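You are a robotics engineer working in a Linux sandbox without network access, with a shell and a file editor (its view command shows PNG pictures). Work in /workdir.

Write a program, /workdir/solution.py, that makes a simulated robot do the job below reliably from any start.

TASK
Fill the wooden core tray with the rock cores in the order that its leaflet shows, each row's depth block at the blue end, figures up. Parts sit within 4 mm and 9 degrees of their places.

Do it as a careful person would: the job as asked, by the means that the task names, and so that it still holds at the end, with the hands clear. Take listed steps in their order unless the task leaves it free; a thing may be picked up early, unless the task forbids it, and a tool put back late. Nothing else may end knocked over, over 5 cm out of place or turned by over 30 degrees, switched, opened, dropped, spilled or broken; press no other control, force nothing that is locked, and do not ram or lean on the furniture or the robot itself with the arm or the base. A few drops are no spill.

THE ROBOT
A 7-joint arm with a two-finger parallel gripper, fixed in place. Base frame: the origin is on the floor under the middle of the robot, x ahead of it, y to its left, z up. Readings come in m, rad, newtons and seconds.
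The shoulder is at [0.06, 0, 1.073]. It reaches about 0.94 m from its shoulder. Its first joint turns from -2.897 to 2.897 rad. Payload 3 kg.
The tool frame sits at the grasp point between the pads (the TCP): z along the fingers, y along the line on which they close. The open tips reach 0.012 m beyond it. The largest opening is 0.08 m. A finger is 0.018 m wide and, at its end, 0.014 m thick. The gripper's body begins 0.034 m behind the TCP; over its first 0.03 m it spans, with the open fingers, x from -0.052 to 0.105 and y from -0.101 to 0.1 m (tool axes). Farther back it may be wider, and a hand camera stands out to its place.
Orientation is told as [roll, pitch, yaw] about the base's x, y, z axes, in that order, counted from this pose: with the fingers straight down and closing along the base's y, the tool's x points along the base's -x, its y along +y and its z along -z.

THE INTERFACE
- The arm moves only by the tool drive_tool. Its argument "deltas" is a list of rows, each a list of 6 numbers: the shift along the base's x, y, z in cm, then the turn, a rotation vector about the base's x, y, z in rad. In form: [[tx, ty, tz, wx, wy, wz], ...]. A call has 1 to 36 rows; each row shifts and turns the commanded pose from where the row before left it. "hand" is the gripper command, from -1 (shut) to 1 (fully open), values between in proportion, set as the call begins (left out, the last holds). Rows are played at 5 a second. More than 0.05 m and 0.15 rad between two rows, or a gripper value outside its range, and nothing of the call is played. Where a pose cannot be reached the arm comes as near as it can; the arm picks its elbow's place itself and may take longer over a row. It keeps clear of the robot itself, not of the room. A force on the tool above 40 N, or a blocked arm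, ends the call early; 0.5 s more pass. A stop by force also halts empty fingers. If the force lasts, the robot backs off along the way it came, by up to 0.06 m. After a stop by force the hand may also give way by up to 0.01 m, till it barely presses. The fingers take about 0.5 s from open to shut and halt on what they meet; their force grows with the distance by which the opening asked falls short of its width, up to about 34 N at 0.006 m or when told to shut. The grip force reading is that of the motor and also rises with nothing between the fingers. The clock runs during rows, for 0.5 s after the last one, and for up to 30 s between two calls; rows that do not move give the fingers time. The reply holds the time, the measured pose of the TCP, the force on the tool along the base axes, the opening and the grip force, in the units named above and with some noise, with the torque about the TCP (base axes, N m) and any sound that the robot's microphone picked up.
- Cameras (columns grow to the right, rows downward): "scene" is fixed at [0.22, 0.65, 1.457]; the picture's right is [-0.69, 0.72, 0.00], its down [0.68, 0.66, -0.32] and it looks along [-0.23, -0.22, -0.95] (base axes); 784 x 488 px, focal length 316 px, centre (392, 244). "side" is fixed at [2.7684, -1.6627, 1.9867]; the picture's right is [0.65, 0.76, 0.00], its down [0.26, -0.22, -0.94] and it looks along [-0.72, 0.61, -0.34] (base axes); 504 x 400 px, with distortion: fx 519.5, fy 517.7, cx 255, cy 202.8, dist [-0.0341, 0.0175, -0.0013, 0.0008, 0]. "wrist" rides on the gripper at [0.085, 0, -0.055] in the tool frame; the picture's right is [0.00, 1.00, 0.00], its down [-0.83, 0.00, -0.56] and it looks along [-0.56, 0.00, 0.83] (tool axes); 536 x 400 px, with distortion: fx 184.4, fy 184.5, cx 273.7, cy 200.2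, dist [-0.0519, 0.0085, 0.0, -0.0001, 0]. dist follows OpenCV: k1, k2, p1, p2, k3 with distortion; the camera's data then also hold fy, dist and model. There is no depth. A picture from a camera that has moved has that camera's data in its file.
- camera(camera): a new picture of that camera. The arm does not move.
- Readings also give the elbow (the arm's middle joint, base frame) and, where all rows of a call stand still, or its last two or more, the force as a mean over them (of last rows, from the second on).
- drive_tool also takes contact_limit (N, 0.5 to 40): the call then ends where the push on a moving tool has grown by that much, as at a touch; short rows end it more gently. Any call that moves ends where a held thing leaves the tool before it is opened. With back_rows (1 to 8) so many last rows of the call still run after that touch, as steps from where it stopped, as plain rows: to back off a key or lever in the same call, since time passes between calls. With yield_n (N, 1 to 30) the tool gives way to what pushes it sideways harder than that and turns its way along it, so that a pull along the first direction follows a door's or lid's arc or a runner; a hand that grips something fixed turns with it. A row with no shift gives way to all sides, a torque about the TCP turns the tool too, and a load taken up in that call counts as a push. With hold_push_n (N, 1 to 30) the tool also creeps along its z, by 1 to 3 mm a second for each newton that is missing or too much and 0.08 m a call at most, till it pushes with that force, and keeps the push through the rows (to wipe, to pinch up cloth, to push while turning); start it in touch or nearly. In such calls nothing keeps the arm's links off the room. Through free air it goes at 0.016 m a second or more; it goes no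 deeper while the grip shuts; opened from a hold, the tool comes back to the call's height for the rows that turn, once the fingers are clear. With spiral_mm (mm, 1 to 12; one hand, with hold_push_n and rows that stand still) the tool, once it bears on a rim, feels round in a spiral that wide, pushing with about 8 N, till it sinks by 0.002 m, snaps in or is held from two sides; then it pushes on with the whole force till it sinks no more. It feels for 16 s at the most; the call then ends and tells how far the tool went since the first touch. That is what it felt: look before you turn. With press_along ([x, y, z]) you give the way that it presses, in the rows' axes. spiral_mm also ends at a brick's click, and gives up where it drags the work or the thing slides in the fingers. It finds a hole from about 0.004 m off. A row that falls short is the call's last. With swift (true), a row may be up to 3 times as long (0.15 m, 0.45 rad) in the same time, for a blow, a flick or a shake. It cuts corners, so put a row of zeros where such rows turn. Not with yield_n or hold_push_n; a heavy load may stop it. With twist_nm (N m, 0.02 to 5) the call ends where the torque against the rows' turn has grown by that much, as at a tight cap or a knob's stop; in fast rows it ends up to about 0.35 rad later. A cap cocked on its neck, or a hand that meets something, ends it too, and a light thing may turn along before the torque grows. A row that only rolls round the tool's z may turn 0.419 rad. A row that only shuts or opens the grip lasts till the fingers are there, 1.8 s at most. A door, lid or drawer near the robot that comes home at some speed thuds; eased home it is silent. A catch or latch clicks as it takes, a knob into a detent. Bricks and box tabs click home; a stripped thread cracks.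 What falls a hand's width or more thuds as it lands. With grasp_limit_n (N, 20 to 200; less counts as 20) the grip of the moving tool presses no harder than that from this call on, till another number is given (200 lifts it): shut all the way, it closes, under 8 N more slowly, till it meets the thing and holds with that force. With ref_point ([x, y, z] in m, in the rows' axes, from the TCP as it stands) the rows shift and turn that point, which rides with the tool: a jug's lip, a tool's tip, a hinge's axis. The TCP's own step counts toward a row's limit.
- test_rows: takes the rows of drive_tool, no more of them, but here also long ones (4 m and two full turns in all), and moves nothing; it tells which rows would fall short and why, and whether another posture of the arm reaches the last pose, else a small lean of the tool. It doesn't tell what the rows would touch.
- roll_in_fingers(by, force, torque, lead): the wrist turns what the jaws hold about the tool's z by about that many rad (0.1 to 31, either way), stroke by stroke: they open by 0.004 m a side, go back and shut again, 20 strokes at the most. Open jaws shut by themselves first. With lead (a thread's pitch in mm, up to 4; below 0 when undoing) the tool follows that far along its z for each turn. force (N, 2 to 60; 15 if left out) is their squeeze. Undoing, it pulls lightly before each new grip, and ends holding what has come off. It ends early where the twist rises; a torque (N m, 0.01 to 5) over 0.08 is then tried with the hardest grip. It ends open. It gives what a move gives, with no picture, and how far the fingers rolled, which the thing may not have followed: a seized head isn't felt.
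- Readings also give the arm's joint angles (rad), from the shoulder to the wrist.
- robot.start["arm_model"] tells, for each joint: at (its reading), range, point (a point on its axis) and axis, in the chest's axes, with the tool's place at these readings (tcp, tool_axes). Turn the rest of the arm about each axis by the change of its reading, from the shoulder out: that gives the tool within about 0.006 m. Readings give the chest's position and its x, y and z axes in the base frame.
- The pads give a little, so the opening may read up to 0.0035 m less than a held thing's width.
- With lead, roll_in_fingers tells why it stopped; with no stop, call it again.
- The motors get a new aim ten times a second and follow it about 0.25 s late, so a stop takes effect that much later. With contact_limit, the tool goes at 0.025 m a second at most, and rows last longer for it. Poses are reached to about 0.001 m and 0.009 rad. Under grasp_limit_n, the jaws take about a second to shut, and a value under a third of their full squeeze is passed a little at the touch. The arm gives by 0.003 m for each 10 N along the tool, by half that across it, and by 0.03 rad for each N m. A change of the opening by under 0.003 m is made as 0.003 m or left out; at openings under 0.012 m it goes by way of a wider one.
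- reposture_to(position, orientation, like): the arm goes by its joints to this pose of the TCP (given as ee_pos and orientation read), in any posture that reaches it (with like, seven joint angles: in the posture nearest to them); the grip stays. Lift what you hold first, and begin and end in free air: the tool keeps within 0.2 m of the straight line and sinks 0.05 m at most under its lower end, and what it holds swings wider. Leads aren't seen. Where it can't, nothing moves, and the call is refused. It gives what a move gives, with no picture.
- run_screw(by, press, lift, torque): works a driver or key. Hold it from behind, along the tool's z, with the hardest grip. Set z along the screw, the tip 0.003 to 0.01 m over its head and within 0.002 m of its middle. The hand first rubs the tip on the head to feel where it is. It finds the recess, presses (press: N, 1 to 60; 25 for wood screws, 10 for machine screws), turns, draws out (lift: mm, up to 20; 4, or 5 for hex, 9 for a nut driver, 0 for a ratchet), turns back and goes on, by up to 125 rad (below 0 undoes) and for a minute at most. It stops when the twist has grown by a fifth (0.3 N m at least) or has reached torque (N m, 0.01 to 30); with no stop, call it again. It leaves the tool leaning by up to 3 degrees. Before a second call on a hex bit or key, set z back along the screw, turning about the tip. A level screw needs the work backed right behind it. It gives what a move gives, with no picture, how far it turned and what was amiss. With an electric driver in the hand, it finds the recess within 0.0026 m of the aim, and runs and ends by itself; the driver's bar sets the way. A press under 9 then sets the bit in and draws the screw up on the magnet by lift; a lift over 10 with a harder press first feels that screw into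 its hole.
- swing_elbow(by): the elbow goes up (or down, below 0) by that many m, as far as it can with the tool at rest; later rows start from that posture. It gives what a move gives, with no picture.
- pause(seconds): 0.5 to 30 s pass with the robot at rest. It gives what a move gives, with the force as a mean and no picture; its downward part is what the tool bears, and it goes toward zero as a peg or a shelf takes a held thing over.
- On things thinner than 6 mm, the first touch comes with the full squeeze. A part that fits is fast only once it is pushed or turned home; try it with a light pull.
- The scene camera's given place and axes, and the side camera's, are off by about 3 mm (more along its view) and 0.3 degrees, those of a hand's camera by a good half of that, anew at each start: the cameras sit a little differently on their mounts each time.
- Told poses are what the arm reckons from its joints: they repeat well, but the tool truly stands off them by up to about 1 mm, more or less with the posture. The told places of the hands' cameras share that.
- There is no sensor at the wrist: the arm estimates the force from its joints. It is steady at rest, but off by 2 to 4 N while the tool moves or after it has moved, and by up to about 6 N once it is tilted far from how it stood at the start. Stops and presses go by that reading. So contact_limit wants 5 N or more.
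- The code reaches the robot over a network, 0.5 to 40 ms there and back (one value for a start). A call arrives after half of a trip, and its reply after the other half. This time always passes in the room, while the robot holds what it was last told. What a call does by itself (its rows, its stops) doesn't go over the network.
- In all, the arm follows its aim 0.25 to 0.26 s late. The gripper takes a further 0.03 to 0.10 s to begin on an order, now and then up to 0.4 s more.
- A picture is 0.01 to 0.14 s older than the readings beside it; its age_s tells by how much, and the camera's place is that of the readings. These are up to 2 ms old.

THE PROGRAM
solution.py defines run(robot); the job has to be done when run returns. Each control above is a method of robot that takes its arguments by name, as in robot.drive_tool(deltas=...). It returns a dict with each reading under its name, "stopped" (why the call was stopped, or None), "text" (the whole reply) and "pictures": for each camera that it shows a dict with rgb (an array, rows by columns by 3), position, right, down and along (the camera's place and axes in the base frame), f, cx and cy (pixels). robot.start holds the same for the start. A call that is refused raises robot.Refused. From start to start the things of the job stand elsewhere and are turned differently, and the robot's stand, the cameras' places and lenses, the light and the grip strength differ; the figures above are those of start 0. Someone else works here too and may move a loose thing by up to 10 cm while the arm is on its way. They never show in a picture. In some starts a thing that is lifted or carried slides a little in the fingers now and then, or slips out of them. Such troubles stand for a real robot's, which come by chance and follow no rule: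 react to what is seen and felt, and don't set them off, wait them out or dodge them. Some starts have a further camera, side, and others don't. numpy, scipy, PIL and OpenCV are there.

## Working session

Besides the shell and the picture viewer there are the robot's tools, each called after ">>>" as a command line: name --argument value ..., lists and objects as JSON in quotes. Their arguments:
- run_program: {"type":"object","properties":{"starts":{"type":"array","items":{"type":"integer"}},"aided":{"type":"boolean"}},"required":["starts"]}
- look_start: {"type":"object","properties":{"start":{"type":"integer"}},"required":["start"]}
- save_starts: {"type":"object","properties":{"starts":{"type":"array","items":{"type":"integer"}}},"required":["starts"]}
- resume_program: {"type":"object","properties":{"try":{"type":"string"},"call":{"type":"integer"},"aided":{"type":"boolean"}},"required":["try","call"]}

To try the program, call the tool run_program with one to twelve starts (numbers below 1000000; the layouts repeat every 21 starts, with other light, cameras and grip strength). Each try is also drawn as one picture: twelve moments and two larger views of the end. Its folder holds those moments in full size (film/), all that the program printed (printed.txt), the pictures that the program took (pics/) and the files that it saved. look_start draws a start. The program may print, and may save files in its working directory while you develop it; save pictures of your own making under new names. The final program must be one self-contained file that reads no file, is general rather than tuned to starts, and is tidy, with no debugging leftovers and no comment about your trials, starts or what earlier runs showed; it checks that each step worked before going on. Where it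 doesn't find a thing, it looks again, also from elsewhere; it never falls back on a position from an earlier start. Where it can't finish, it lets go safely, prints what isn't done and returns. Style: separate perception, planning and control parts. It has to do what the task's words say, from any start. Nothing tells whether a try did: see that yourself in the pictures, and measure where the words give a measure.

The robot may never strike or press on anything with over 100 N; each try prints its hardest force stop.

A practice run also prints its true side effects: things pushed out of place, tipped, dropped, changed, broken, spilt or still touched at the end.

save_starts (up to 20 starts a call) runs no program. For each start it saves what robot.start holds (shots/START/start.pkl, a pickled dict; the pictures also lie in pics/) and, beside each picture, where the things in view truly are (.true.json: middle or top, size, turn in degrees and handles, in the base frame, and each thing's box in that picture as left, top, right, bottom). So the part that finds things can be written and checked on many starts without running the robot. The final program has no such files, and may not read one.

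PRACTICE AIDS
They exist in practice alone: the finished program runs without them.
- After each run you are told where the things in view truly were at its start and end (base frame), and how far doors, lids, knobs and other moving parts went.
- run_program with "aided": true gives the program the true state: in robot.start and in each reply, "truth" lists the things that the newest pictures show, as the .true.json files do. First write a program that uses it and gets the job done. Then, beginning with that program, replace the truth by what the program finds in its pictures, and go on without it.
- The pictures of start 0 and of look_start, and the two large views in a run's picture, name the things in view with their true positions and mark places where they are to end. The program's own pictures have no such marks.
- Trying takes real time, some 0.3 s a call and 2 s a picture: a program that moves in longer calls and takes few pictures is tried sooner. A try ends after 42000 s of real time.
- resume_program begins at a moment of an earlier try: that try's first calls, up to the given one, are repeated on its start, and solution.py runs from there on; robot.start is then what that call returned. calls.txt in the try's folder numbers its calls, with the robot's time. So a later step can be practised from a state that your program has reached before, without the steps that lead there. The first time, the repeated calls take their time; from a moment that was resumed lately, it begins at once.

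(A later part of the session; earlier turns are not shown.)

```bash
cd /workdir/dev; cat src/a_head.py src/b_geometry.py src/c_view.py src/d_edges.py
```

```text
"""Fills the core tray with its depth blocks and rock cores as the leaflet shows.

Parts of this file: the things of the job, geometry, perception, planning, control, and the job
itself. Lengths are in m, angles in rad, poses in the base frame unless said otherwise.
"""
import copy
import itertools

import cv2
import numpy as np
from scipy import ndimage
from scipy.spatial import ConvexHull
from scipy.spatial.transform import Rotation

# ======================================================================================
# The things of the job
# ======================================================================================

TABLE_Z = 0.74
CORE_RADIUS = 0.018
BLOCK_HALF = np.array([0.009, 0.018, 0.019])  # the figures are on its +z face
LEAFLET_HALF = np.array([0.210, 0.1485, 0.0005])  # printed on its +z face
LEAFLET_SLOPE = np.radians(60)

# Tray frame: origin under its middle, x from the blue end along the rows, z up.
ROW_LENGTH = 0.300
ROW_PITCH = 0.055
WALL = 0.015
FLOOR_TOP, DIVIDER_TOP, END_TOP = 0.015, 0.029, 0.041
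TRAY_HALF = np.array([ROW_LENGTH / 2 + WALL, 1.5 * ROW_PITCH + WALL / 2])

# The leaflet's plan: for each row, from the tray's +y side on, the colour of its depth block and
# then its cores, counted from the blue end.
PLAN = (
    ("red", ("sandstone", 0.095), ("sandstone", 0.040), ("sandstone", 0.065), ("limestone", 0.072)),
    ("yellow", ("limestone", 0.048), ("limestone", 0.096), ("schist", 0.048), ("schist", 0.080)),
    ("white", ("basalt", 0.068), ("basalt", 0.040), ("granite", 0.040), ("granite", 0.072), ("gneiss", 0.052)),
)

# Lightness, redness and yellowness against the table top (see Palette): mean and spread.
COLOURS = {
    "red": ((-0.70, 0.630, -0.015), (0.50, 0.170, 0.035)),
    "yellow": ((-0.60, 0.135, 0.850), (0.38, 0.032, 0.220)),
    "white": ((-0.10, 0.000, 0.000), (0.30, 0.016, 0.020)),
    "sandstone": ((-0.80, 0.342, 0.373), (0.32, 0.036, 0.058)),
    "limestone": ((-0.20, 0.055, 0.156), (0.30, 0.019, 0.026)),
    "schist": ((-0.68, -0.220, 0.119), (0.32, 0.045, 0.035)),
    "basalt": ((-1.20, -0.048, -0.122), (0.30, 0.024, 0.032)),
    "granite": ((-0.48, 0.281, 0.011), (0.38, 0.032, 0.030)),
    "gneiss": ((-0.54, -0.055, -0.093), (0.25, 0.019, 0.024)),
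    "wood": ((-0.52, 0.125, 0.185), (0.30, 0.028, 0.052)),
    "blue": ((-0.70, -0.177, -0.384), (0.32, 0.055, 0.080)),
}
LOOK_ALIKES = {"basalt": "gneiss", "gneiss": "basalt", "red": "granite"}

# ======================================================================================
# Geometry
# ======================================================================================

X, Y, Z = np.eye(3)


def norm(v):
    return np.linalg.norm(v, axis=-1)


def unit(v):
    return v / np.maximum(norm(v), 1e-12)[..., None]


def turn(vector):
    return Rotation.from_rotvec(vector).as_matrix()


def turn_vector(matrix):
    return Rotation.from_matrix(matrix).as_rotvec()


def turn_onto(a, b):
    """The shortest turn that takes direction a to direction b."""
    return turn(unit(np.cross(a, b)) * np.arctan2(norm(np.cross(a, b)), a @ b))


def frame(y, z):
    return np.stack(np.broadcast_arrays(np.cross(y, z), y, z), -1)


def heading(angle):
    return np.array([np.cos(angle), np.sin(angle), 0.0])


def bearing(v):
    return np.arctan2(v[1], v[0])


def at_height(point, z):
    return np.array([point[0], point[1], z])


def lattice(*axes):
    return np.stack(np.meshgrid(*axes, indexing="ij"), -1).reshape(-1, len(axes))


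class Pose:
    """A frame: its origin p and its axes, the columns of R."""

    def __init__(self, p=(0.0, 0.0, 0.0), R=np.eye(3)):
        self.p = np.array(p, float)
        self.R = np.array(R, float)

    def __matmul__(self, other):
        return Pose(self.outer(other.p), self.R @ other.R)

    def inverse(self):
        return Pose(-self.p @ self.R, self.R.T)

    def outer(self, points):
        return points @ self.R.T + self.p

    def inner(self, points):
        return (points - self.p) @ self.R

    def shifted(self, shift):
        return Pose(self.p + shift, self.R)

    def nudged(self, step):
        """Shifted by step[:3] and turned by step[3:], both in its own axes."""
        return self @ Pose(step[:3], turn(step[3:]))

    def step_to(self, other):
        return np.r_[self.inner(other.p), turn_vector(self.R.T @ other.R)]


def dot(a, b):
    return np.sum(a * b, -1)


def spread_along(half, spacing):
    """A column of evenly spaced places between -half and half."""
    return np.linspace(-half, half, max(2, int(2 * half / spacing)) + 2)[1:-1, None]


def joined(pieces):
    """Joins pieces of outline, each given as points, their directions and a count of faces."""
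    batch = np.broadcast_shapes(*[np.shape(column)[:-2] for piece in pieces for column in piece])
    pieces = [np.broadcast_arrays(*piece, np.zeros(batch + (1, 3)))[:3] for piece in pieces]
    points, runs, faces = [np.concatenate(column, -2) for column in zip(*pieces)]
    return points, runs, faces[..., 0]


class Box:
    """A box about `middle`, square to the frame that it is given in."""

    def __init__(self, half, middle=(0.0, 0.0, 0.0), chamfer=0.0):
        self.chamfer = chamfer
        self.half = np.array(half, float)
        self.middle = np.array(middle, float)

    def depth(self, eye, rays):
        """Multiple of each ray at which it enters the shape; infinite where it misses."""
        eye = eye - self.middle.astype(rays.dtype)
        near, far = -np.inf, np.inf
        for k, half in enumerate(self.half.tolist()):
            slope = 1 / np.where(rays[..., k] == 0, 1e-12, rays[..., k])
            middle, reach = -eye[..., k] * slope, half * np.abs(slope)
            near, far = np.maximum(near, middle - reach), np.minimum(far, middle + reach)
        return np.where((near < far) & (near > 0), near, np.inf)

    def distance(self, points):
        beyond = np.abs(points - self.middle) - self.half
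        return norm(np.maximum(beyond, 0)) + np.minimum(beyond.max(-1), 0)

    def edges(self, eye, spacing):
        """Points on the edges, their directions, and how many faces next to them the eye sees."""
        eye = (eye - self.middle)[..., None, None, :]
        pieces = []
        for k, a, b in itertools.product(range(3), (-1, 1), (-1, 1)):
            sides, run = np.roll([0, a, b], k), np.eye(3)[k]
            points = self.middle + sides * (self.half - self.chamfer / 2) + run * spread_along(self.half[k], spacing)
            pieces.append((points, run, np.sum(sides * eye > self.half, -1)))
        return joined(pieces)

    def extent(self, way):
        """How far the shape reaches from its middle in a direction."""
        return np.abs(way) @ self.half

    def surface(self, spacing=0.009):
        grid = lattice(*[np.linspace(-1, 1, 2 + int(2 * half / spacing)) for half in self.half])
        return self.middle + grid[np.abs(grid).max(1) == 1] * self.half


class Cylinder:
    """A core: its axis is x."""

    ROUGHNESS = (0.0011, 0.0002)  # by which its broken ends and its side look smaller than they are

    def __init__(self, length):
        self.half = np.array([length / 2, CORE_RADIUS, CORE_RADIUS])

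    def depth(self, eye, rays):
        a = rays[..., 1] ** 2 + rays[..., 2] ** 2 + 1e-12
        b = rays[..., 1] * eye[..., 1] + rays[..., 2] * eye[..., 2]
        square = b * b - a * (eye[..., 1] ** 2 + eye[..., 2] ** 2 - CORE_RADIUS ** 2)
        root = np.sqrt(np.maximum(square, 0))
        slope = 1 / np.where(rays[..., 0] == 0, 1e-12, rays[..., 0])
        middle, reach = -eye[..., 0] * slope, float(self.half[0]) * np.abs(slope)
        near = np.maximum((-b - root) / a, middle - reach)
        far = np.minimum((-b + root) / a, middle + reach)
        return np.where((near < far) & (near > 0), near, np.inf)

    def distance(self, points):
        along = np.abs(points[..., 0]) - self.half[0]
        across = np.hypot(points[..., 1], points[..., 2]) - CORE_RADIUS
        outside = np.hypot(np.maximum(along, 0), np.maximum(across, 0))
        return outside + np.minimum(np.maximum(along, across), 0)

    @staticmethod
    def _spokes(angles):
        return np.stack([0 * angles, np.cos(angles), np.sin(angles)], -1)

    def edges(self, eye, spacing):
        half, radius = self.half[:2] - self.ROUGHNESS
        eye = eye[..., None, :]
        spokes = self._spokes(np.arange(0, 2 * np.pi, spacing / radius))
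        in_front = (dot(spokes, eye) > radius)[..., None].astype(int)
        pieces = [(end * half * X + radius * spokes, np.cross(X, spokes), in_front + (end * eye[..., :1] > half))
                  for end in (-1, 1)]
        grazing = np.arccos(radius / np.maximum(norm(eye[..., 1:]), radius))
        for side in (-1, 1):
            flank = radius * self._spokes(np.arctan2(eye[..., 2], eye[..., 1]) + side * grazing)
            pieces.append((flank + X * spread_along(half, spacing), X, 1))
        return joined(pieces)

    def extent(self, way):
        return np.abs(way[..., 0]) * self.half[0] + norm(way[..., 1:]) * CORE_RADIUS

    def surface(self):
        ring = CORE_RADIUS * self._spokes(np.arange(16) * np.pi / 8)
        return np.vstack([ring + X * x for x in np.linspace(-1, 1, 7) * self.half[0]])


class TrayShape:
    """The tray's floor, its four long walls and its two ends."""

    def __init__(self):
        self.floor = Box([*TRAY_HALF, FLOOR_TOP / 2], Z * FLOOR_TOP / 2)
        self.dividers = [Box([ROW_LENGTH / 2, WALL / 2, DIVIDER_TOP / 2],
                             [0, k * ROW_PITCH, DIVIDER_TOP / 2]) for k in (-1.5, -0.5, 0.5, 1.5)]
        self.ends = [Box([WALL / 2, TRAY_HALF[1], END_TOP / 2],
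                         [k * (ROW_LENGTH + WALL) / 2, 0, END_TOP / 2]) for k in (-1, 1)]
        self.boxes = [self.floor] + self.dividers + self.ends
        self.half = np.array([*TRAY_HALF, END_TOP])

    def depth(self, eye, rays):
        return np.min([box.depth(eye, rays) for box in self.boxes], 0)

    def distance(self, points):
        return np.min([box.distance(points) for box in self.boxes], 0)

    def edges(self, eye, spacing):
        """The long upper edges of all walls, which show from anywhere above."""
        pieces = []
        for boxes, along, across, sparse in ((self.dividers, X, Y, 3), (self.ends, Y, X, 1)):
            for box, side in itertools.product(boxes, (-1, 1)):
                middle = box.middle + (Z + side * across) * box.half
                pieces.append((middle + along * spread_along(along @ box.half, spacing * sparse), along, 1))
        return joined(pieces)

    def extent(self, way):
        return 0 * way[..., 0]


class Body:
    """A shape at a pose; the pose is None while it is not known."""

    def __init__(self, shape, pose=None):
        self.shape = shape
        self.pose = pose

    def depth(self, eye, rays):
        return self.shape.depth(self.pose.inner(eye), rays @ self.pose.R)

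    def distance(self, points):
        return self.shape.distance(self.pose.inner(points))

    def at(self, pose):
        twin = copy.copy(self)
        twin.pose = pose
        return twin


def nearest_depth(bodies, eye, rays):
    depth = np.full(rays.shape[:-1], np.inf)
    for body in bodies:
        depth = np.minimum(depth, body.depth(eye, rays))
    return depth


class Part(Body):
    """A core or a depth block, and its place in the tray."""

    def __init__(self, material, length=None):
        self.is_core = length is not None
        super().__init__(Cylinder(length) if self.is_core else Box(BLOCK_HALF, chamfer=0.0007))
        self.material = material
        self.name = f"{1000 * length:.0f} mm {material} core" if self.is_core else f"{material} depth block"
        self.length = 2 * self.shape.half[0]
        self.row = self.gap = self.place = None
        self.last_seen = None

    def points(self):
        return self.pose.outer(self.shape.surface())

    def bulk(self):
        """Points on the part and within it."""
        return np.vstack([self.points(), self.pose.outer(self.shape.surface() * (0.9, 0.5, 0.5))])

    def bottom(self):
        return self.pose.p[2] - self.shape.extent(self.pose.R[2])


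def planned_parts():
    """All parts in the order of the leaflet's steps, evenly spaced along their rows."""
    rows = [[Part(colour)] + [Part(*core) for core in cores] for colour, *cores in PLAN]
    for row, y in zip(rows, (ROW_PITCH, 0, -ROW_PITCH)):
        gap = (ROW_LENGTH - sum(part.length for part in row)) / (len(row) + 1)
        x = -ROW_LENGTH / 2
        for part in row:
            x += gap + part.length
            part.row, part.gap = row, gap
            part.place = np.array([x - part.length / 2, y, FLOOR_TOP + part.shape.half[2]])
    return [rows[k][0] for k in (1, 0, 2)] + [core for row in rows for core in row[1:]]


# ======================================================================================
# Perception: pictures
# ======================================================================================

FINGER_PROFILE = ((0.0120, 0.0145), (-0.006, 0.0170), (-0.021, 0.0265), (-0.036, 0.0265))  # z, thickness
FINGER_HALF_WIDTH = 0.0095


def camera_pose(picture):
    return Pose(picture["position"], np.transpose([picture[k] for k in ("right", "down", "along")]))


def sample(image, pixels, method=cv2.INTER_LINEAR):
    """The image at pixel places (column, row), given in an array of any shape."""
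    flat = np.asarray(pixels, np.float32).reshape(-1, 2)
    count, width = len(flat), 256
    padded = np.pad(flat, ((0, width - count % width), (0, 0))).reshape(-1, width, 2)
    values = cv2.remap(image, padded, None, method, borderMode=cv2.BORDER_REPLICATE)
    values = values.reshape((-1,) + image.shape[2:])[:count]
    return values.reshape(pixels.shape[:-1] + image.shape[2:])


class View:
    """One picture with the camera that took it."""

    def __init__(self, picture):
        self.rgb = np.asarray(picture["rgb"], np.float32)
        self.told = self.pose = camera_pose(picture)
        self.focal = np.array([picture["f"], picture.get("fy", picture["f"])])
        self.centre = np.array([picture["cx"], picture["cy"]]) - 0.5
        self.lens = np.array(picture.get("dist", np.zeros(5)), float)
        self.size = np.array(self.rgb.shape[1::-1])
        self.open = np.pad(np.ones(self.size[::-1] - 4, np.uint8), 2)
        red, green, blue = np.log(self.rgb + 12).transpose(2, 0, 1)
        self.light = (red + green + blue) / 3
        hues = cv2.GaussianBlur(np.dstack([2 * (red - green), 1.5 * (blue - green)]), (0, 0), 0.7)
        self.tones = np.dstack([1.7 * np.exp(0.8 * (self.light - np.median(self.light))), hues])
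        self.blueness = cv2.GaussianBlur(blue - red, (0, 0), 0.7)
        self.likeness, self.hints, self._slants = {}, {}, {}

    def slant(self, blur):
        """Cosine and sine of twice the direction across each edge, fading over `blur` pixels."""
        if blur not in self._slants:
            dx, dy = [cv2.Sobel(self.tones, -1, k, 1 - k, scale=0.25) for k in (1, 0)]
            slant = np.dstack([dot(dx, dx) - dot(dy, dy), 2 * dot(dx, dy)])
            slant *= (self.open / (cv2.dilate(norm(slant), np.ones((3, 3))) + 0.004))[..., None]
            self._slants[blur] = cv2.GaussianBlur(slant, (0, 0), blur) * (0.4 + blur)
        return self._slants[blur]

    def _bend(self, flat):
        k1, k2, p1, p2, k3 = self.lens
        x, y = flat[..., 0], flat[..., 1]
        r2 = np.minimum(x * x + y * y, 6.0)
        scale = 1 + r2 * (k1 + r2 * (k2 + r2 * k3))
        return np.stack([x * scale + 2 * p1 * x * y + p2 * (r2 + 2 * x * x),
                         y * scale + 2 * p2 * x * y + p1 * (r2 + 2 * y * y)], -1)

    def project(self, points):
        local = self.pose.inner(points)
        flat = np.clip(local[..., :2] / np.maximum(local[..., 2:], 1e-6), -5, 5)
        return self._bend(flat) * self.focal + self.centre

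    def rays(self, pixels):
        bent = (pixels - self.centre) / self.focal
        flat = bent
        for _ in range(6):
            flat = flat + bent - self._bend(flat)
        return unit(np.concatenate([flat, np.ones_like(flat[..., :1])], -1)) @ self.pose.R.T

    def on_level(self, pixels, z):
        """Where the pixels' rays come down to height z."""
        rays = self.rays(pixels)
        return self.pose.p + rays * (z - self.pose.p[2]) / np.minimum(rays[..., 2:], -1e-3)

    def shows(self, pixels):
        """Which pixel places lie in the picture and are not covered by the hand."""
        return sample(self.open, pixels, cv2.INTER_NEAREST) > 0

    def cover(self, corners):
        hull = cv2.convexHull(np.round(self.project(corners)).astype(np.int32))
        cv2.fillConvexPoly(self.open, hull, 0)
        cv2.polylines(self.open, [hull], True, 0, 5)

    def cover_hand(self, tool, gap):
        """Blanks out the fingers and the gripper's body."""
        for side, pair in itertools.product((-1, 1), itertools.pairwise(FINGER_PROFILE)):
            self.cover(tool.outer(np.array([
                (x, side * (gap / 2 + y), z) for z, thickness in pair for y in (0, thickness)
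                for x in (-FINGER_HALF_WIDTH, FINGER_HALF_WIDTH + 0.001)])))
        rim = self.project(tool.outer(np.array([0.009, 0, -0.0315])))
        self.open[int(rim[1]) - 2:] = 0


# ======================================================================================
# Perception: fitting shapes to edges
# ======================================================================================

class Outline:
    """The edges of a body that one view shows, and where the picture has edges near them."""

    def __init__(self, view, body, others=(), spacing=3.0):
        self.view = view
        eye = body.pose.inner(view.pose.p)
        points, runs, faces = body.shape.edges(eye, max(spacing * norm(eye) / view.focal[0], 0.0012))
        world = body.pose.outer(points)
        ranges = norm(world - view.pose.p)
        hiding = [body, *others] if isinstance(body.shape, TrayShape) else others
        depth = nearest_depth(hiding, view.pose.p, unit(world - view.pose.p))
        pixels = view.project(world)
        keep = (faces > 0) & view.shows(pixels) & (depth > ranges - 0.0015)
        self.points, self.pixels = points[keep], pixels[keep]
        ahead = view.project(body.pose.outer(self.points + 1e-4 * runs[keep]))
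        self.tangents = unit(ahead - self.pixels)
        self.normals = self.tangents[:, ::-1] * (1, -1)
        crevice = np.any([other.distance(world[keep]) < 0.006 for other in others if isinstance(body, Part)], 0)
        crown = view.project(body.pose.p + Z * body.shape.extent(body.pose.R[2]))
        self.darker = crevice * np.sign(dot(self.normals, self.pixels - crown))  # the side that is in shade
        self.offsets = self.strengths = np.zeros(len(self.points))
        self.slack = np.maximum(0.8, 0.0011 * view.focal[0] / ranges[keep])

    def match(self, reach):
        """Finds for each point the clearest edge within `reach` pixels across the outline."""
        steps = np.arange(-reach - 1, reach + 1.01, 0.5)
        across = self.pixels[:, None] + self.normals[:, None] * steps[:, None]
        profile = sum(sample(self.view.tones, across + k * self.tangents[:, None], cv2.INTER_CUBIC)
                      for k in (-1, 0, 1)) / 3
        slope = norm(profile[:, 2:] - profile[:, :-2])
        before, here, after, steps = slope[:, :-2], slope[:, 1:-1], slope[:, 2:], steps[2:-2]
        peaks = here * (here >= before) * (here >= after) * self.view.shows(across[:, 2:-2])
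        unlikely = (profile[:, 3:-1, 0] - profile[:, 1:-3, 0]) * self.darker[:, None] > 0
        best = np.arange(len(peaks)), np.argmax(np.sqrt(peaks) * np.exp(-(steps / reach) ** 2 - unlikely), 1)
        curve = np.minimum(before[best] - 2 * here[best] + after[best], -1e-6)
        self.offsets = steps[best[1]] + np.clip(0.25 * (before[best] - after[best]) / curve, -0.5, 0.5)
        self.strengths = np.clip((peaks[best] - 0.02) / 0.06, 0, 1)
        return self

    def hits(self):
        """For each point, how clear an edge lies right at it."""
        return self.strengths * (np.abs(self.offsets) < self.slack)

    def misses(self, pose):
        """Pixels by which the outline at `pose` lies off the matched edges."""
        moved = self.view.project(pose.outer(self.points)) - self.pixels
        return np.sum(moved * self.normals, 1) - self.offsets


def robust_step(misses, weights, spread, drift, scale):
    """One Gauss-Newton step that shrugs off outliers and holds to a prior `drift` away."""
    base = misses(np.zeros(len(spread)))
    slopes = np.stack([(misses(1e-5 * k) - base) / 1e-5 for k in np.eye(len(spread))], 1) * spread
    step = np.zeros(len(spread))
    for width in scale * np.array([3, 2, 1.5, 1, 1, 1]):
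        weighted = slopes.T * weights / (1 + ((base + slopes @ step) / width) ** 2)
        step = -np.linalg.solve(weighted @ slopes + np.eye(len(spread)), weighted @ base + drift / spread)
    return step * spread


def agreement(outlines):
    """Share of the outlines' points that have an edge right at them."""
    hits = np.concatenate([outline.hits() for outline in outlines])
    return hits.sum() / max(len(hits), 20)


def fit_edges(body, views, spread, others=(), reaches=(4, 3, 2, 2)):
    """Moves the body onto the views' edges, by about `spread` at most; gives the agreement."""
    prior, spread = body.pose, np.maximum(spread, 1e-7)
    for reach in reaches:
        outlines = [Outline(view, body, others).match(reach) for view in views]
        step = robust_step(
            lambda step: np.concatenate([o.misses(body.pose.nudged(step)) for o in outlines]),
            np.concatenate([o.strengths for o in outlines]), spread, prior.step_to(body.pose), reach / 5)
        body.pose = body.pose.nudged(step)
    return agreement([Outline(view, body, others).match(2) for view in views])


def calibrate_mount(tray, views):
    """Fits the tray's pose together with how the wrist camera truly sits on its mount."""
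    spread = np.array([0.02, 0.02, 0.003, 1e-7, 1e-7, 0.1] + [0.002] * 3 + [0.004] * 3)
    prior, mount = tray.pose, Pose()

    def misses(step):
        for view in views:
            view.pose = view.told @ mount.nudged(step[6:])
        return np.concatenate([o.misses(tray.pose.nudged(step[:6])) for o in outlines])

    for reach in (5, 4, 3, 2, 2):
        outlines = [Outline(view, tray).match(reach) for view in views]
        drift = np.r_[prior.step_to(tray.pose), Pose().step_to(mount)]
        step = robust_step(misses, np.concatenate([o.strengths for o in outlines]), spread, drift, reach / 5)
        tray.pose, mount = tray.pose.nudged(step[:6]), mount.nudged(step[6:])
        for view in views:
            view.pose = view.told @ mount
    return mount, agreement([Outline(view, tray).match(2) for view in views])
```

```bash
cd /workdir/dev; cat src/e_furniture.py src/f_parts.py
```

```text
# ======================================================================================
# Perception: tray, table and leaflet
# ======================================================================================

BLUE_TOP = lattice([-0.162, -0.1575, -0.153], np.linspace(-0.088, 0.088, 15), [END_TOP])


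def tray_likeness(view, places):
    """How much a tray at each place (x, y, yaw) looks blue at its end and striped along its rows."""
    along = np.linspace(-0.14, 0.14, 12)

    def mean(image, points):
        spin = turn(places[:, 2:] * Z)
        world = points @ spin.transpose(0, 2, 1) + (places * (1, 1, 0) + Z * TABLE_Z)[:, None]
        return sample(image, view.project(world)).mean(1)

    walls = lattice(along, np.add.outer(np.arange(-1.5, 2) * ROW_PITCH, [-0.004, 0.004]).ravel(), [DIVIDER_TOP])
    rows = lattice(along, np.add.outer(np.arange(-1, 2) * ROW_PITCH, [-0.016, 0.016]).ravel(), [DIVIDER_TOP])
    blue = mean(view.blueness, BLUE_TOP) - mean(view.blueness, np.vstack([walls, BLUE_TOP * (-1, 1, 1)]))
    return np.maximum(blue, 0) * (mean(view.light, walls) - mean(view.light, rows))


def blue_end_fit(tray, views):
    """From 0 to 1, how blue the views show the top of the tray's blue end."""
    places = [view.project(tray.pose.outer(BLUE_TOP)) for view in views]
    blue = np.concatenate([sample(view.likeness["blue"], at[view.shows(at)]) for view, at in zip(views, places)])
    return blue.sum() / max(len(blue), len(BLUE_TOP))


def align_tray(view, guess, shift=0.03, swing=0.15):
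    """The most tray-like pose near a guess, and its likeness."""
    end = guess.outer(-X * TRAY_HALF[0])
    best = np.array([end[0], end[1], bearing(guess.R[:, 0])])
    for scale in (1, 0.25):
        trials = best + lattice(*[np.linspace(-scale, scale, 11)] * 3) * (shift, shift, swing)
        places = trials + TRAY_HALF[0] * np.array([heading(yaw) for yaw in trials[:, 2]])
        likeness = tray_likeness(view, places)
        best, place = trials[likeness.argmax()], places[likeness.argmax()]
    return Pose(at_height(place, TABLE_Z), turn(Z * place[2])), likeness.max()


def find_tray(view):
    """Looks for the tray by its blue end anywhere in a view; None if it does not show."""
    cell, cells = 0.004, np.arange(-250, 250)
    grid = lattice(cells * cell, cells * cell, [TABLE_Z + END_TOP]).reshape(len(cells), len(cells), 3)
    pixels = view.project(grid)
    neutral = np.percentile(view.blueness, 85)
    labels, _ = ndimage.label(view.shows(pixels) & (sample(view.blueness, pixels) > neutral + 0.2))
    found = [(None, 0.1)]
    for index, box in enumerate(ndimage.find_objects(labels), 1):
        points = grid[box][labels[box] == index]
        if len(points) < 40:
            continue
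        variances, axes = np.linalg.eigh(np.cov(points[:, :2].T))
        width, length = np.sqrt(12 * np.abs(variances))
        if 0.13 < length < 0.24 and width < 0.08:
            for yaw in bearing(axes[:, 0]) + np.array([0, np.pi]):
                guess = Pose(points.mean(0) + TRAY_HALF[0] * heading(yaw), turn(Z * yaw))
                found.append(align_tray(view, guess))
    return max(found, key=lambda entry: entry[1])[0]


# ======================================================================================
# Perception: cores and depth blocks
# ======================================================================================

RANDOM = np.random.default_rng(0)


class Palette:
    """Tells materials apart by their colour against that of the table top around the tray."""

    def __init__(self, tray, views):
        around = lattice(np.arange(-0.3, 0.3, 0.004), np.arange(-0.2, 0.2, 0.004), [0])
        around = tray.pose.outer(around[tray.shape.distance(around) > 0.02])
        places = [view.project(around) for view in views]
        rgb = np.vstack([sample(view.rgb, at[view.shows(at)]) for view, at in zip(views, places)])
        rgb = rgb[rgb[:, 2] >= np.median(rgb[:, 2])] + 1
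        self.tint = np.median(rgb / rgb[:, 1:2], 0)

    def label(self, view):
        """Gives the view, for each material, a picture of how likely each pixel shows it."""
        rgb = cv2.GaussianBlur(view.rgb, (0, 0), 0.8) / self.tint
        light = rgb[..., 1]
        grey = (view.open > 0) & (np.ptp(rgb, axis=-1) < 0.08 * light) & (light > 0.8 * np.median(light))
        level = np.median(light[grey]) if grey.sum() > 500 else np.percentile(light, 90)
        red, green, blue = np.log(rgb / max(level, 1) + 0.05).transpose(2, 0, 1)
        light = (red + green + blue) / 3
        colour = (light, red - green + 0.055 * light, green - blue + 0.09 * light)  # shade looks warmer
        odds = {}
        for material, (means, spreads) in COLOURS.items():
            square = sum(((value - mean) / spread) ** 2 for value, mean, spread in zip(colour, means, spreads))
            weight = (3 if material in ("white", "wood") else 1) / float(np.prod(spreads))
            odds[material] = weight * (1 + square / 8) ** -5.5
        total = sum(odds.values()) + 0.02
        view.likeness = {material: (odds[material] + 0.7 * odds.get(LOOK_ALIKES.get(material), 0)) / total
                         for material in COLOURS}
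        bright = cv2.morphologyEx(light, cv2.MORPH_TOPHAT, np.ones((35, 35)))
        bright = cv2.morphologyEx(bright * view.likeness["white"], cv2.MORPH_CLOSE, np.ones((7, 7)))
        figures = cv2.morphologyEx(light, cv2.MORPH_BLACKHAT, np.ones((5, 5)))
        figures = cv2.blur(figures * cv2.erode(cv2.blur(view.likeness["white"], (7, 7)), np.ones((5, 5))), (7, 7))
        white = np.clip((bright - 0.06) / 0.12, 0, 1) * np.clip(0.5 + figures / 0.08, 0, 1)
        view.hints = dict(view.likeness, white=white)
        return view


def resemblance(shape, material, view, p, R, blur):
    """For poses p, R: how well edges and colour in a view fit the shape, and the view's weight."""
    eye = np.einsum("nji,nj->ni", R, view.pose.p - p)
    points, runs, faces = shape.edges(eye, 0.007 + shape.half.max() / 20)
    world = p[:, None] + points @ R.transpose(0, 2, 1)
    pixels, middle = view.project(world), view.project(p)[:, None]
    along = view.project(world + 1e-3 * runs @ R.transpose(0, 2, 1)) - pixels
    outward = unit(along)[..., ::-1] * (1, -1)
    outward *= np.sign(dot(outward, pixels - middle))[..., None]
    lengths = norm(along) * (faces > 0)
    seen = lengths * view.shows(pixels)

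    def mean(values, weights):
        return dot(values, weights) / (weights.sum(1) + 1e-9)

    slant = sample(view.slant(blur), pixels)
    edge = slant[..., 0] * (outward[..., 0] ** 2 - outward[..., 1] ** 2) + slant[..., 1] * 2 * outward.prod(-1)
    step = outward * (1.5 + 0.001 * view.focal[0] / norm(eye))[:, None, None]
    rings = np.array([(pixels + middle) / 2, pixels - step, pixels + step])
    deep, inside, outside = sample(view.likeness[material], rings)
    colour = mean(0.4 * deep + 0.6 * inside - 0.5 * outside, seen * (faces == 1))
    share = seen.sum(1) / (lengths.sum(1) + 1e-9)
    return share * (mean(edge, seen) + colour), share


def search_pose(shape, material, views, p, R, shift, swing, blurs=(2.5,) * 5 + (1.0,) * 6, axes=np.eye(3)):
    """Breeds the poses p, R towards the one at which the views best show the shape."""
    count = 160
    for scale, blur in zip(np.geomspace(1, 0.08, len(blurs)), blurs):
        p[:, 2] = np.maximum(p[:, 2], TABLE_Z + shape.extent(R[:, 2]))
        fits, shares = np.sum([resemblance(shape, material, view, p, R, blur) for view in views], 0)
        scores = fits / (shares + 0.3)
        best = np.argsort(-scores)[:max(4, int(30 * scale))]
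        found = Pose(p[best[0]], R[best[0]])
        parents = np.resize(best, count)
        noise = RANDOM.normal(size=(count, 6)) * scale * (np.arange(count) >= len(best))[:, None]
        p, R = p[parents] + noise[:, :3] * shift @ axes.T, turn(noise[:, 3:] * swing @ axes.T) @ R[parents]
    return found


def likely_spots(material, views, known, count):
    """Places on the table where the views agree on a patch of the material that no known body explains."""
    cell = 0.005
    eyes = np.array([view.pose.p for view in views])
    xs, ys = [np.arange(eyes[:, k].min() - 0.35, eyes[:, k].max() + 0.35, cell) for k in (0, 1)]
    grid = lattice(xs, ys, [TABLE_Z + (0.036 if material == "white" else 0.026)]).reshape(len(xs), len(ys), 3)
    votes, weights = np.zeros((2, len(xs), len(ys)))
    for view in views:
        near = norm(grid - view.pose.p) < 0.5
        sights = grid[near] - view.pose.p
        pixels = view.project(grid[near])
        weight = view.shows(pixels) * (0.3 * sights[:, 2] / dot(sights, sights)) ** 2
        hint = sample(view.hints[material], pixels) * (weight > 0)
        weight[hint > 0.1] *= np.isinf(nearest_depth(known, view.pose.p, sights[hint > 0.1]))
        votes[near] += weight * hint
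        weights[near] += weight
    share = (votes / (weights + 0.15)) ** 2
    patch = ndimage.gaussian_filter(share, 1.5) - ndimage.gaussian_filter(share, 7)
    peaks = (patch == ndimage.maximum_filter(patch, 9)) & (patch > 0.04)
    return grid[peaks][np.argsort(-patch[peaks])[:count]]


def views_of(point, views, count=4):
    """The views that show a point best: from near, from above and clear of the hand."""
    around = point + lattice([-0.02, 0, 0.02], [-0.02, 0, 0.02], [0])
    worth = np.array([view.shows(view.project(around)).mean() ** 2 * (view.pose.p - point)[2]
                      / norm(view.pose.p - point) ** 2.5 for view in views])
    return [views[k] for k in np.argsort(-worth)[:count] if worth[k] > 0.25 * worth.max()]


def guess_pose(part, spot, views):
    """The pose near a spot, lying or standing, at which the part best fits the views."""
    count = 600
    rests = [0 * X] * 4 + [Y * np.pi / 2] + ([] if part.is_core else [Y * np.pi / 2])
    R = turn(RANDOM.uniform(0, np.pi, (count, 1)) * Z) @ turn(np.resize(rests, (count, 3)))
    p = spot + RANDOM.normal(size=(count, 3)) * (0.012, 0.012, 0)
    p[:, 2] = TABLE_Z + part.shape.extent(R[:, 2]) + np.abs(RANDOM.normal(0, 0.010, count))
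    return search_pose(part.shape, part.material, views, p, R, (0.005, 0.005, 0.003), (0.08, 0.08, 0.25))


def evidence(part, views, others):
    """From 0 to 1, how well the views bear out the part's outline and colour at its pose."""
    outlines = [Outline(view, part, others).match(3) for view in views]
    inside, outside = [], []
    for view, outline in zip(views, outlines):
        middle, likeness = view.project(part.pose.p), view.likeness[part.material]
        inside.extend(sample(likeness, middle + 0.7 * (outline.pixels - middle)))
        beyond = outline.pixels + 4 * unit(outline.pixels - middle)
        bare = np.isinf(nearest_depth([part, *others], view.pose.p, view.rays(beyond)))
        outside.extend(sample(likeness, beyond) ** 2 * (3 - 2 * outline.hits()) * bare * (part.material != "white"))
    colour = (np.sum(inside) - np.sum(outside)) / max(len(inside), 20)
    support = agreement(outlines) * np.sqrt(max(colour, 0))
    return support ** 1.8 if part.material == "white" else support  # the table has that colour, too


def settle(part, views, others, floor_under, may_lean=True):
    """Fits the part's pose to the views and gives the evidence for it.

    A part that is nearly level is set level, on the floor that `floor_under` names for it."""
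    axis = part.pose.R[:, 0]
    if part.is_core and abs(axis[2]) < 0.9:
        side = unit(np.cross(Z, axis))
        part.pose = Pose(part.pose.p, frame(side, np.cross(axis, side)))
    swing = ((0.1 if may_lean and len(views) > 1 else 0.01) + 0.1 * np.abs(part.pose.R[2])) * (not part.is_core, 1, 1)
    fit_edges(part, views, np.r_[0.003 - 0.0025 * (not may_lean) * np.abs(part.pose.R[2]), swing], others)
    support, up = evidence(part, views, others), part.pose.R[2]
    level = np.round(up)
    if norm(up - level) * part.shape.half.max() > 0.002 or support < 0.2:
        return support
    part.pose = Pose(part.pose.p, part.pose.R @ turn_onto(level, up))
    sight = np.mean([unit(part.pose.p - view.pose.p) for view in views], 0)
    part.pose = part.pose.shifted(sight / sight[2] * (floor_under(part) - part.bottom()))
    fit_edges(part, views, np.r_[0.002 * (1 - np.abs(level)), 0.05 * np.abs(level)], others, (3, 2, 2))
    return max(support, evidence(part, views, others))


def lettering(block, face, views, others):
    """How strongly a face of a block is marked; None where no view shows that face well."""
    half = block.shape.half
    across = [np.eye(3)[k] * half[k] for k in range(3) if not face[k]]
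    points = block.pose.outer(face * half + lattice(np.linspace(-0.7, 0.7, 13), np.linspace(-0.8, 0.8, 29)) @ across)
    marks = []
    for view in views:
        sights, pixels = points - view.pose.p, view.project(points)
        free = view.shows(pixels) & (nearest_depth(others, view.pose.p, sights) > 1)
        if free.mean() > 0.7 and unit(sights.mean(0)) @ block.pose.R @ face < -0.4 and norm(sights[0]) < 0.33:
            light = sample(view.light, pixels).reshape(13, 29)
            detail = ndimage.gaussian_filter(light, 0.8) - ndimage.gaussian_filter(light, 4)
            marks.append(np.percentile(np.abs(detail).ravel()[free], 70))
    return max(marks, default=None)


def find_leaflet(tray, views, known=None):
    """The leaflet, which leans on its stand behind the tray."""
    count, shape = 1500, Box(LEAFLET_HALF)
    guesses = [known] if known else []
    while len(guesses) < 2:
        R = tray.pose.R @ turn(RANDOM.uniform(-0.45, 0.45, (count, 1)) * Z) @ turn(X * LEAFLET_SLOPE)
        p = tray.pose.outer(RANDOM.uniform((-0.25, 0.19, 0), (0.25, 0.38, 0), (count, 3)))
        p[:, 2] += shape.extent(R[:, 2]) + 0.003
        pose = search_pose(shape, "white", views, p, R, (0.015, 0.015, 0), (0, 0, 0.06), (5.0,) * 7 + (2.0,) * 7)
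        guesses.append(Body(shape, pose))
    return max(guesses, key=lambda leaflet: fit_edges(leaflet, views, np.array([0.005] * 3 + [0.02] * 3), [tray]))
```

```bash
cd /workdir/dev; cat src/g_scene.py src/h_paths.py
```

```text
# ======================================================================================
# Perception: what is known of the table
# ======================================================================================

SURE = 0.5  # evidence from which a part counts as found
BOARD_TOP, RIB_TOP = 0.008, 0.013  # of the boards on which cores may lie, over the table


class Ground:
    """A map of where the table top is bare and where boards lie on it."""

    CELL, CELLS = 0.01, 241

    def __init__(self):
        steps = (np.arange(self.CELLS) - self.CELLS // 2) * self.CELL
        self.grid = lattice(steps, steps, [TABLE_Z]).reshape(self.CELLS, self.CELLS, 3)
        self.votes = np.zeros((self.CELLS, self.CELLS), np.float32)
        self.bare = self.votes > 0

    def update(self, view, bodies):
        near = norm(self.grid - view.pose.p) < min(0.45, 2 * (view.pose.p[2] - TABLE_Z))
        pixels = view.project(self.grid[near])
        seen = view.shows(pixels) & (nearest_depth(bodies, view.pose.p, self.grid[near] - view.pose.p) > 1)
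        near[near] = seen
        vote = sample(view.likeness["white"] - view.likeness["wood"], pixels[seen])
        self.votes[near] += 0.4 * np.abs(vote) * (np.sign(vote) - self.votes[near])
        self.bare = self.votes + 0.5 * cv2.GaussianBlur(self.votes, (0, 0), 1.5) > 0.02

    def is_bare(self, points):
        cells = np.clip(np.round(points[..., :2] / self.CELL).astype(int) + self.CELLS // 2, 0, self.CELLS - 1)
        return self.bare[cells[..., 0], cells[..., 1]]

    def height(self, points):
        return TABLE_Z + RIB_TOP * ~self.is_bare(points)


class Scene:
    """The tray, the leaflet and the parts, as last seen."""

    def __init__(self):
        self.tray = Body(TrayShape())
        self.parts = planned_parts()
        self.ground = Ground()
        self.table = self.leaflet = self.palette = None
        self.span = np.array([-TRAY_HALF, TRAY_HALF])  # in the table's axes, of all that has stood on it

    def bodies(self, *without):
        return [body for body in (self.tray, self.leaflet, *self.parts)
                if body is not None and body.pose is not None and body not in without]

    def missing(self):
        return [part for part in self.parts if part.pose is None]

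    def lose(self, part):
        part.last_seen, part.pose = part.pose.p, None

    # ---- the tray ----

    def in_tray(self):
        return [part for part in self.parts
                if part.pose is not None and np.all(np.abs(self.tray.pose.inner(part.pose.p)[:2]) < TRAY_HALF)]

    def move_tray(self, pose):
        for part in self.in_tray():
            part.pose = pose @ self.tray.pose.inverse() @ part.pose
        self.tray.pose = pose

    def tray_has_moved(self, view):
        others, twin = self.bodies(self.tray), self.tray.at(self.tray.pose)
        if len(Outline(view, twin, others).points) < 80:
            return False
        fit = fit_edges(twin, [view], np.array([0.001, 0.001, 0, 0, 0, 0.007]), others, (6, 4, 3, 3))
        step = self.tray.pose.step_to(twin.pose)
        return fit < 0.6 or max(abs(step[0]), abs(step[1]), 0.12 * abs(step[5])) > 0.0017

    def search_tray(self, views, shift):
        """Finds the tray anew, up to `shift` from where it was, and moves its contents along."""
        count = 1500
        p = self.tray.pose.p + RANDOM.uniform(-shift, shift, (count, 3)) * np.linspace(0, 1, count)[:, None] ** 0.4
        R = turn(RANDOM.normal(0, 1.5 * shift, (count, 1)) * Z) @ self.tray.pose.R
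        p[:, 2], R[0] = TABLE_Z, self.tray.pose.R
        found = search_pose(self.tray.shape, "wood", views, p, R, (0.008, 0.008, 0), (0, 0, 0.04))
        found.p[2] = self.tray.pose.p[2]
        mix_ups = [sign * step for sign in (-1, 1) for step in (WALL * X, WALL * Y, ROW_PITCH * Y)]
        twins = [self.tray.at(pose) for pose in [found, self.tray.pose] + [found @ Pose(step) for step in mix_ups]]
        spread, others = np.array([0.005, 0.005, 0, 0, 0, 0.03]), self.bodies(self.tray)
        fits = [fit_edges(twin, views, spread, others) + blue_end_fit(twin, views) for twin in twins]
        self.move_tray(twins[np.argmax(fits)].pose)

    def refit_tray(self, views):
        twin = self.tray.at(self.tray.pose)
        fit = fit_edges(twin, views, np.array([0.005, 0.005, 0.0003, 0, 0, 0.03]), self.bodies(self.tray))
        self.move_tray(twin.pose)
        return fit

    # ---- the parts ----

    def floor_under(self, part):
        """The height of the floor that a level part lies on; its own if it is near none."""
        x, y, bottom = self.tray.pose.inner(at_height(part.pose.p, part.bottom()))
        if abs(x) < TRAY_HALF[0] and abs(y) < TRAY_HALF[1]:
            off_row = abs(y - ROW_PITCH * round(y / ROW_PITCH))
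            in_row = off_row + part.shape.extent(self.tray.pose.R[:, 1] @ part.pose.R) < ROW_PITCH / 2
            floors, within = ([FLOOR_TOP], 0.01) if in_row else ([DIVIDER_TOP], 0.004)
        else:
            around = part.points() + 0.012 * unit(part.points() - part.pose.p)
            bare = self.ground.is_bare(around).mean()
            floors, within = [0] * int(bare > 0.2) + [BOARD_TOP] * int(bare < 0.8), 0.008 if bare > 0.8 else 0.003
        floor = min(floors, key=lambda height: abs(height - bottom))
        return self.tray.pose.p[2] + (floor if abs(floor - bottom) < within else bottom)

    def confirm(self, part, views):
        """Refits a part near where it was; False, and the part counts as lost, if it is not there."""
        others, twin, seated = self.bodies(part), part.at(part.pose), self.is_seated(part)
        if seated:
            twin.pose = Pose(at_height(part.pose.p, self.tray.pose.outer(part.place)[2]),
                             turn(Z * bearing(part.pose.R[:, 0])))
        guesses = [(twin.pose @ Pose(0.004 * k * X), not seated) for k in (-3, -2, -1, 1, 2, 3)]
        support = settle(twin, views, others, self.floor_under, not seated)
        trials = [(support, twin)]
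        if support < (0.55 if seated else 0.7):
            guesses.append((guess_pose(part, part.pose.p, views), True))
        for pose, may_lean in guesses if support < 0.88 else ():
            twin = part.at(pose)
            support = settle(twin, views, others, self.floor_under, may_lean)
            trials.append((support * self._fits_among(twin, others) - 0.08, twin))
        support, twin = max(trials, key=lambda trial: trial[0])
        if support < SURE - 0.1:
            self.lose(part)
            return False
        step = part.pose.step_to(twin.pose)
        if seated and norm(step[:3]) < 0.0035 and norm(step[3:] * (5, 5, 1)) < 0.1:
            twin.pose = part.pose.nudged(step * len(views) / (len(views) + 1.5))
        self._accept(part, twin.pose, support)
        return True

    def recheck(self, views):
        """Refits every part that the views show well."""
        for part in self.parts:
            if part.pose is not None:
                good = [view for view in views_of(part.pose.p, views) if self.shows(view, part)]
                if good:
                    self.confirm(part, good)

    def review(self, views):
        """Refits the known parts and searches the views for the missing ones."""
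        self.recheck(views)
        for spare_spots in (2, 3, 9) if views else ():
            self._find_missing(views, spare_spots)
        for view in views:
            self.ground.update(view, self.bodies())

    def shows(self, view, part, steepness=0.6):
        points, sight = part.points(), part.pose.p - view.pose.p
        free = nearest_depth(self.bodies(part, self.tray), view.pose.p, points - view.pose.p) > 0.97
        return (norm(sight) < 0.36 and unit(sight)[2] < -steepness and free.mean() > 0.6
                and view.shows(view.project(points)).mean() > 0.85)

    def _find_missing(self, views, spare_spots):
        trials, known = [], self.bodies()
        for material in {part.material: None for part in self.missing()}:
            alike = [part for part in self.missing() if part.material == material]
            for spot in likely_spots(material, views, self.bodies(self.tray), 2 * len(alike) + spare_spots):
                best = views_of(spot, views)
                for part in alike:
                    twin = part.at(guess_pose(part, spot, best))
                    trials.append((settle(twin, best, known, self.floor_under) - 0.1 * (len(best) < 2), part, twin))
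        for support, part, twin in sorted(trials, key=lambda trial: -trial[0]):
            if support > SURE and part.pose is None and self._fits_among(twin, self.bodies()):
                self._accept(part, twin.pose, support)

    @staticmethod
    def _fits_among(part, bodies):
        """Whether the part rests on something, and not within another body."""
        points = part.bulk()
        nearest = min(body.distance(points).min() for body in bodies)
        return nearest > -0.006 and -0.006 < part.bottom() - TABLE_Z < (0.06 if nearest < 0.005 else 0.022)

    def _accept(self, part, pose, support):
        part.pose = pose
        if support > 0.65:
            flat = self.table.inner(pose.p)[:2]
            self.span = np.array([np.minimum(self.span[0], flat), np.maximum(self.span[1], flat)])

    def refit_held(self, grasp, view, tool):
        """Measures how the part now sits between the fingers; False if the view does not bear it out.

        One view tells a slide along the fingers well, but a small turn or shift across them poorly."""
        closing, count = np.abs(grasp.grip.R[1]), 400
        expected = grasp.part.at(tool @ grasp.grip)
        trials = [(evidence(expected, [view], []), expected.pose)]
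        for swing, doubt in ((0, 0.05), (0.12, 0.27)):
            p = expected.pose.p + RANDOM.normal(size=(count, 3)) * (0.003, 0, 0.006) @ tool.R.T
            R = turn(RANDOM.normal(0, swing, (count, 1)) * tool.R[:, 1]) @ expected.pose.R
            found = expected.at(search_pose(expected.shape, expected.material, [view], p, R,
                                            (0.002, 0.0002, 0.002), (0, 0.4 * swing, 0), axes=tool.R))
            fit_edges(found, [view], np.r_[0.0003 + 0.003 * (1 - closing), swing * (0.03 + closing)])
            trials.append((evidence(found, [view], []) - doubt, found.pose))
        support, pose = max(trials, key=lambda trial: trial[0])
        grip = tool.inverse() @ pose
        shift, down = grip.p - grasp.grip.p, -grasp.tool.R[2]
        unexplained = shift[0] - np.clip(shift[0], *sorted((0, shift[2] * down[0] / down[2])))
        grip.p -= (0.75 * unexplained * (abs(unexplained) < 0.003), grip.p[1], 0)
        grasp.grip = grip
        return support > 0.25

    def orient_block(self, block, views):
        """Turns the block's frame so that z is its marked face; gives the faces still to be looked at."""
        faces, others = [Z, Y, -Y, -Z], self.bodies(block)
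        marks = [lettering(block, face, views, others) for face in faces]
        best = int(np.argmax([mark or 0 for mark in marks]))
        unseen = sorted((face for face, mark in zip(faces, marks) if mark is None),
                        key=lambda face: round(block.pose.R[2] @ face) - 0.5 * face[2])
        marked = (marks[best] or 0) > 0.06 or not unseen
        face = faces[best] if marked else unseen[0]
        pending = [] if marked else [block.pose.R @ other for other in unseen[1:]]
        if face is not Z:
            block.pose = block.pose @ Pose(R=frame(np.cross(face, X), face))
            settle(block, views, others, self.floor_under)
        return pending

    def _play(self, part, others):
        """How far the part can slide from its place before it has packed those others against a wall."""
        in_row = all(each.pose and norm(self.tray.pose.inner(each.pose.p) - each.place) < 0.012
                     for each in (part, *others))
        return (len(others) + 1) * part.gap if in_row else np.inf

    def misfit(self, part):
        """The part's offset from its place, in the tray's axes, and the angle by which it is askew."""
        pose = self.tray.pose.inverse() @ part.pose
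        level = abs(pose.R[0, 0]) if part.is_core else min(abs(pose.R[0, 0]), pose.R[2, 2])
        offset, index = pose.p - part.place, part.row.index(part)
        offset[0] = np.clip(offset[0], -self._play(part, part.row[:index]), self._play(part, part.row[index + 1:]))
        return offset, np.arccos(min(level, 1))

    def is_seated(self, part, within=0.012, askew_by=0.35):
        """Whether the part lies on the floor of its row, near its place."""
        if part.pose is None:
            return False
        offset, askew = self.misfit(part)
        return abs(offset[0]) < within and abs(offset[1]) < 0.008 and abs(offset[2]) < 0.004 and askew < askew_by

    def is_placed(self, part):
        return self.is_seated(part, 0.0024, 0.13)

    def undone(self):
        return [part for part in self.parts if not self.is_placed(part)]

    def neighbours(self, part, within):
        """The other parts that are so near to a part, the nearest first."""
        gaps = {other: other.distance(part.points()).min() for other in self.parts if other is not part and other.pose}
        return sorted((other for other in gaps if gaps[other] < within), key=gaps.get)

    def strays(self, part):
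        """Other parts that lie about in the tray near the part's place."""
        place = self.tray.pose.outer(part.place)
        return [other for other in self.in_tray()
                if other is not part and not self.is_seated(other) and other.distance(place) < part.length / 2 + 0.03]

    def room_for(self, part):
        """Lowest and highest x in its row at which the part clears the seated parts."""
        low, high = -np.inf, np.inf
        for other in self.parts:
            if other is not part and other.place[1] == part.place[1] and self.is_seated(other):
                x, apart = self.tray.pose.inner(other.pose.p)[0], (part.length + other.length) / 2
                low, high = (max(low, x + apart), high) if x < part.place[0] else (low, min(high, x - apart))
        return low, high


# ======================================================================================
# Planning: reach and paths
# ======================================================================================

WRIST_BACK, WRIST_SIDE = 0.207, 0.088  # the wrist's centre lies this far behind and beside the TCP
SPAN_RANGE = (0.232, 0.718)  # usable distances from the shoulder to the wrist's centre
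TWIST_RANGE = (-2.04, 3.61)  # usable turns of the hand, counted from its camera facing the robot


class Reach:
    """Which tool poses the arm can take. Works on single poses and on arrays of them."""

    def __init__(self, shoulder):
        self.shoulder = np.array(shoulder, float)

    def outward(self, p):
        return unit((p - self.shoulder) * (1, 1, 0))

    def _ahead(self, p, z):
        way = p - self.shoulder
        return unit(way - z * np.sum(way * z, -1, keepdims=True))

    def span(self, p, R):
        z = R[..., 2]
        return norm(p - WRIST_BACK * z - WRIST_SIDE * self._ahead(p, z) - self.shoulder)

    def twist(self, p, R):
        ahead = self._ahead(p, R[..., 2])
        angle = np.arctan2(-np.sum(ahead * R[..., 1], -1), -np.sum(ahead * R[..., 0], -1))
        lowest = np.mean(TWIST_RANGE) - np.pi
        return (angle - lowest) % (2 * np.pi) + lowest

    def allows(self, p, R):
        span, twist = self.span(p, R), self.twist(p, R)
        bent = dot(self._ahead(p, R[..., 2]), self.outward(p)) > 0.1
        bent &= dot(unit(p - self.shoulder), R[..., 2]) < 0.975
        return (bent & (SPAN_RANGE[0] < span) & (span < SPAN_RANGE[1])
                & (TWIST_RANGE[0] < twist) & (twist < TWIST_RANGE[1]))

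    def pose(self, p, z, twist):
        """The tool at p with its fingers along z and its hand turned by `twist`."""
        x = -turn(-z * twist) @ self._ahead(p, z)
        return Pose(p, frame(np.cross(z, x), z))

    def swung(self, pose, angle):
        """The pose to which the arm's first joint takes a pose."""
        return Pose(self.shoulder, turn(Z * angle)) @ pose.shifted(-self.shoulder)

    def between(self, a, b, share):
        """The pose part way from a to b, with the hand turning the way that its joint allows."""
        p = a.p + share * (b.p - a.p)
        radii = [norm((q - self.shoulder)[:2]) for q in (a.p, b.p, p)]
        p = p + self.outward(p) * max(min(radii[0], radii[1], 0.4) - radii[2], 0)
        z = unit(a.R[:, 2] + share * (b.R[:, 2] - a.R[:, 2]))
        pose = self.pose(p, z, (1 - share) * self.twist(a.p, a.R) + share * self.twist(b.p, b.R))
        return pose.shifted(-self.outward(p) * max(self.span(pose.p, pose.R) - SPAN_RANGE[1], 0))

    def path(self, stations, stride):
        """Poses, one for each row of a call, that ease from station to station."""
        poses = []
        for a, b in itertools.pairwise(stations):
            count = max(1, int(np.ceil(1.3 * norm(b.p - a.p) / stride)))
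            while True:
                even = np.arange(1, count + 1) / count
                leg = [self.between(a, b, s) for s in even - 0.04 * np.sin(2 * np.pi * even)]
                steps = np.array([c.step_to(d) for c, d in itertools.pairwise([a] + leg)])
                excess = max(norm(steps[:, 3:]).max() / 0.14, norm(steps[:, :3]).max() / 0.048)
                if excess <= 1 or count > 150:
                    break
                count = int(count * excess) + 1
            poses += leg
        return poses
```

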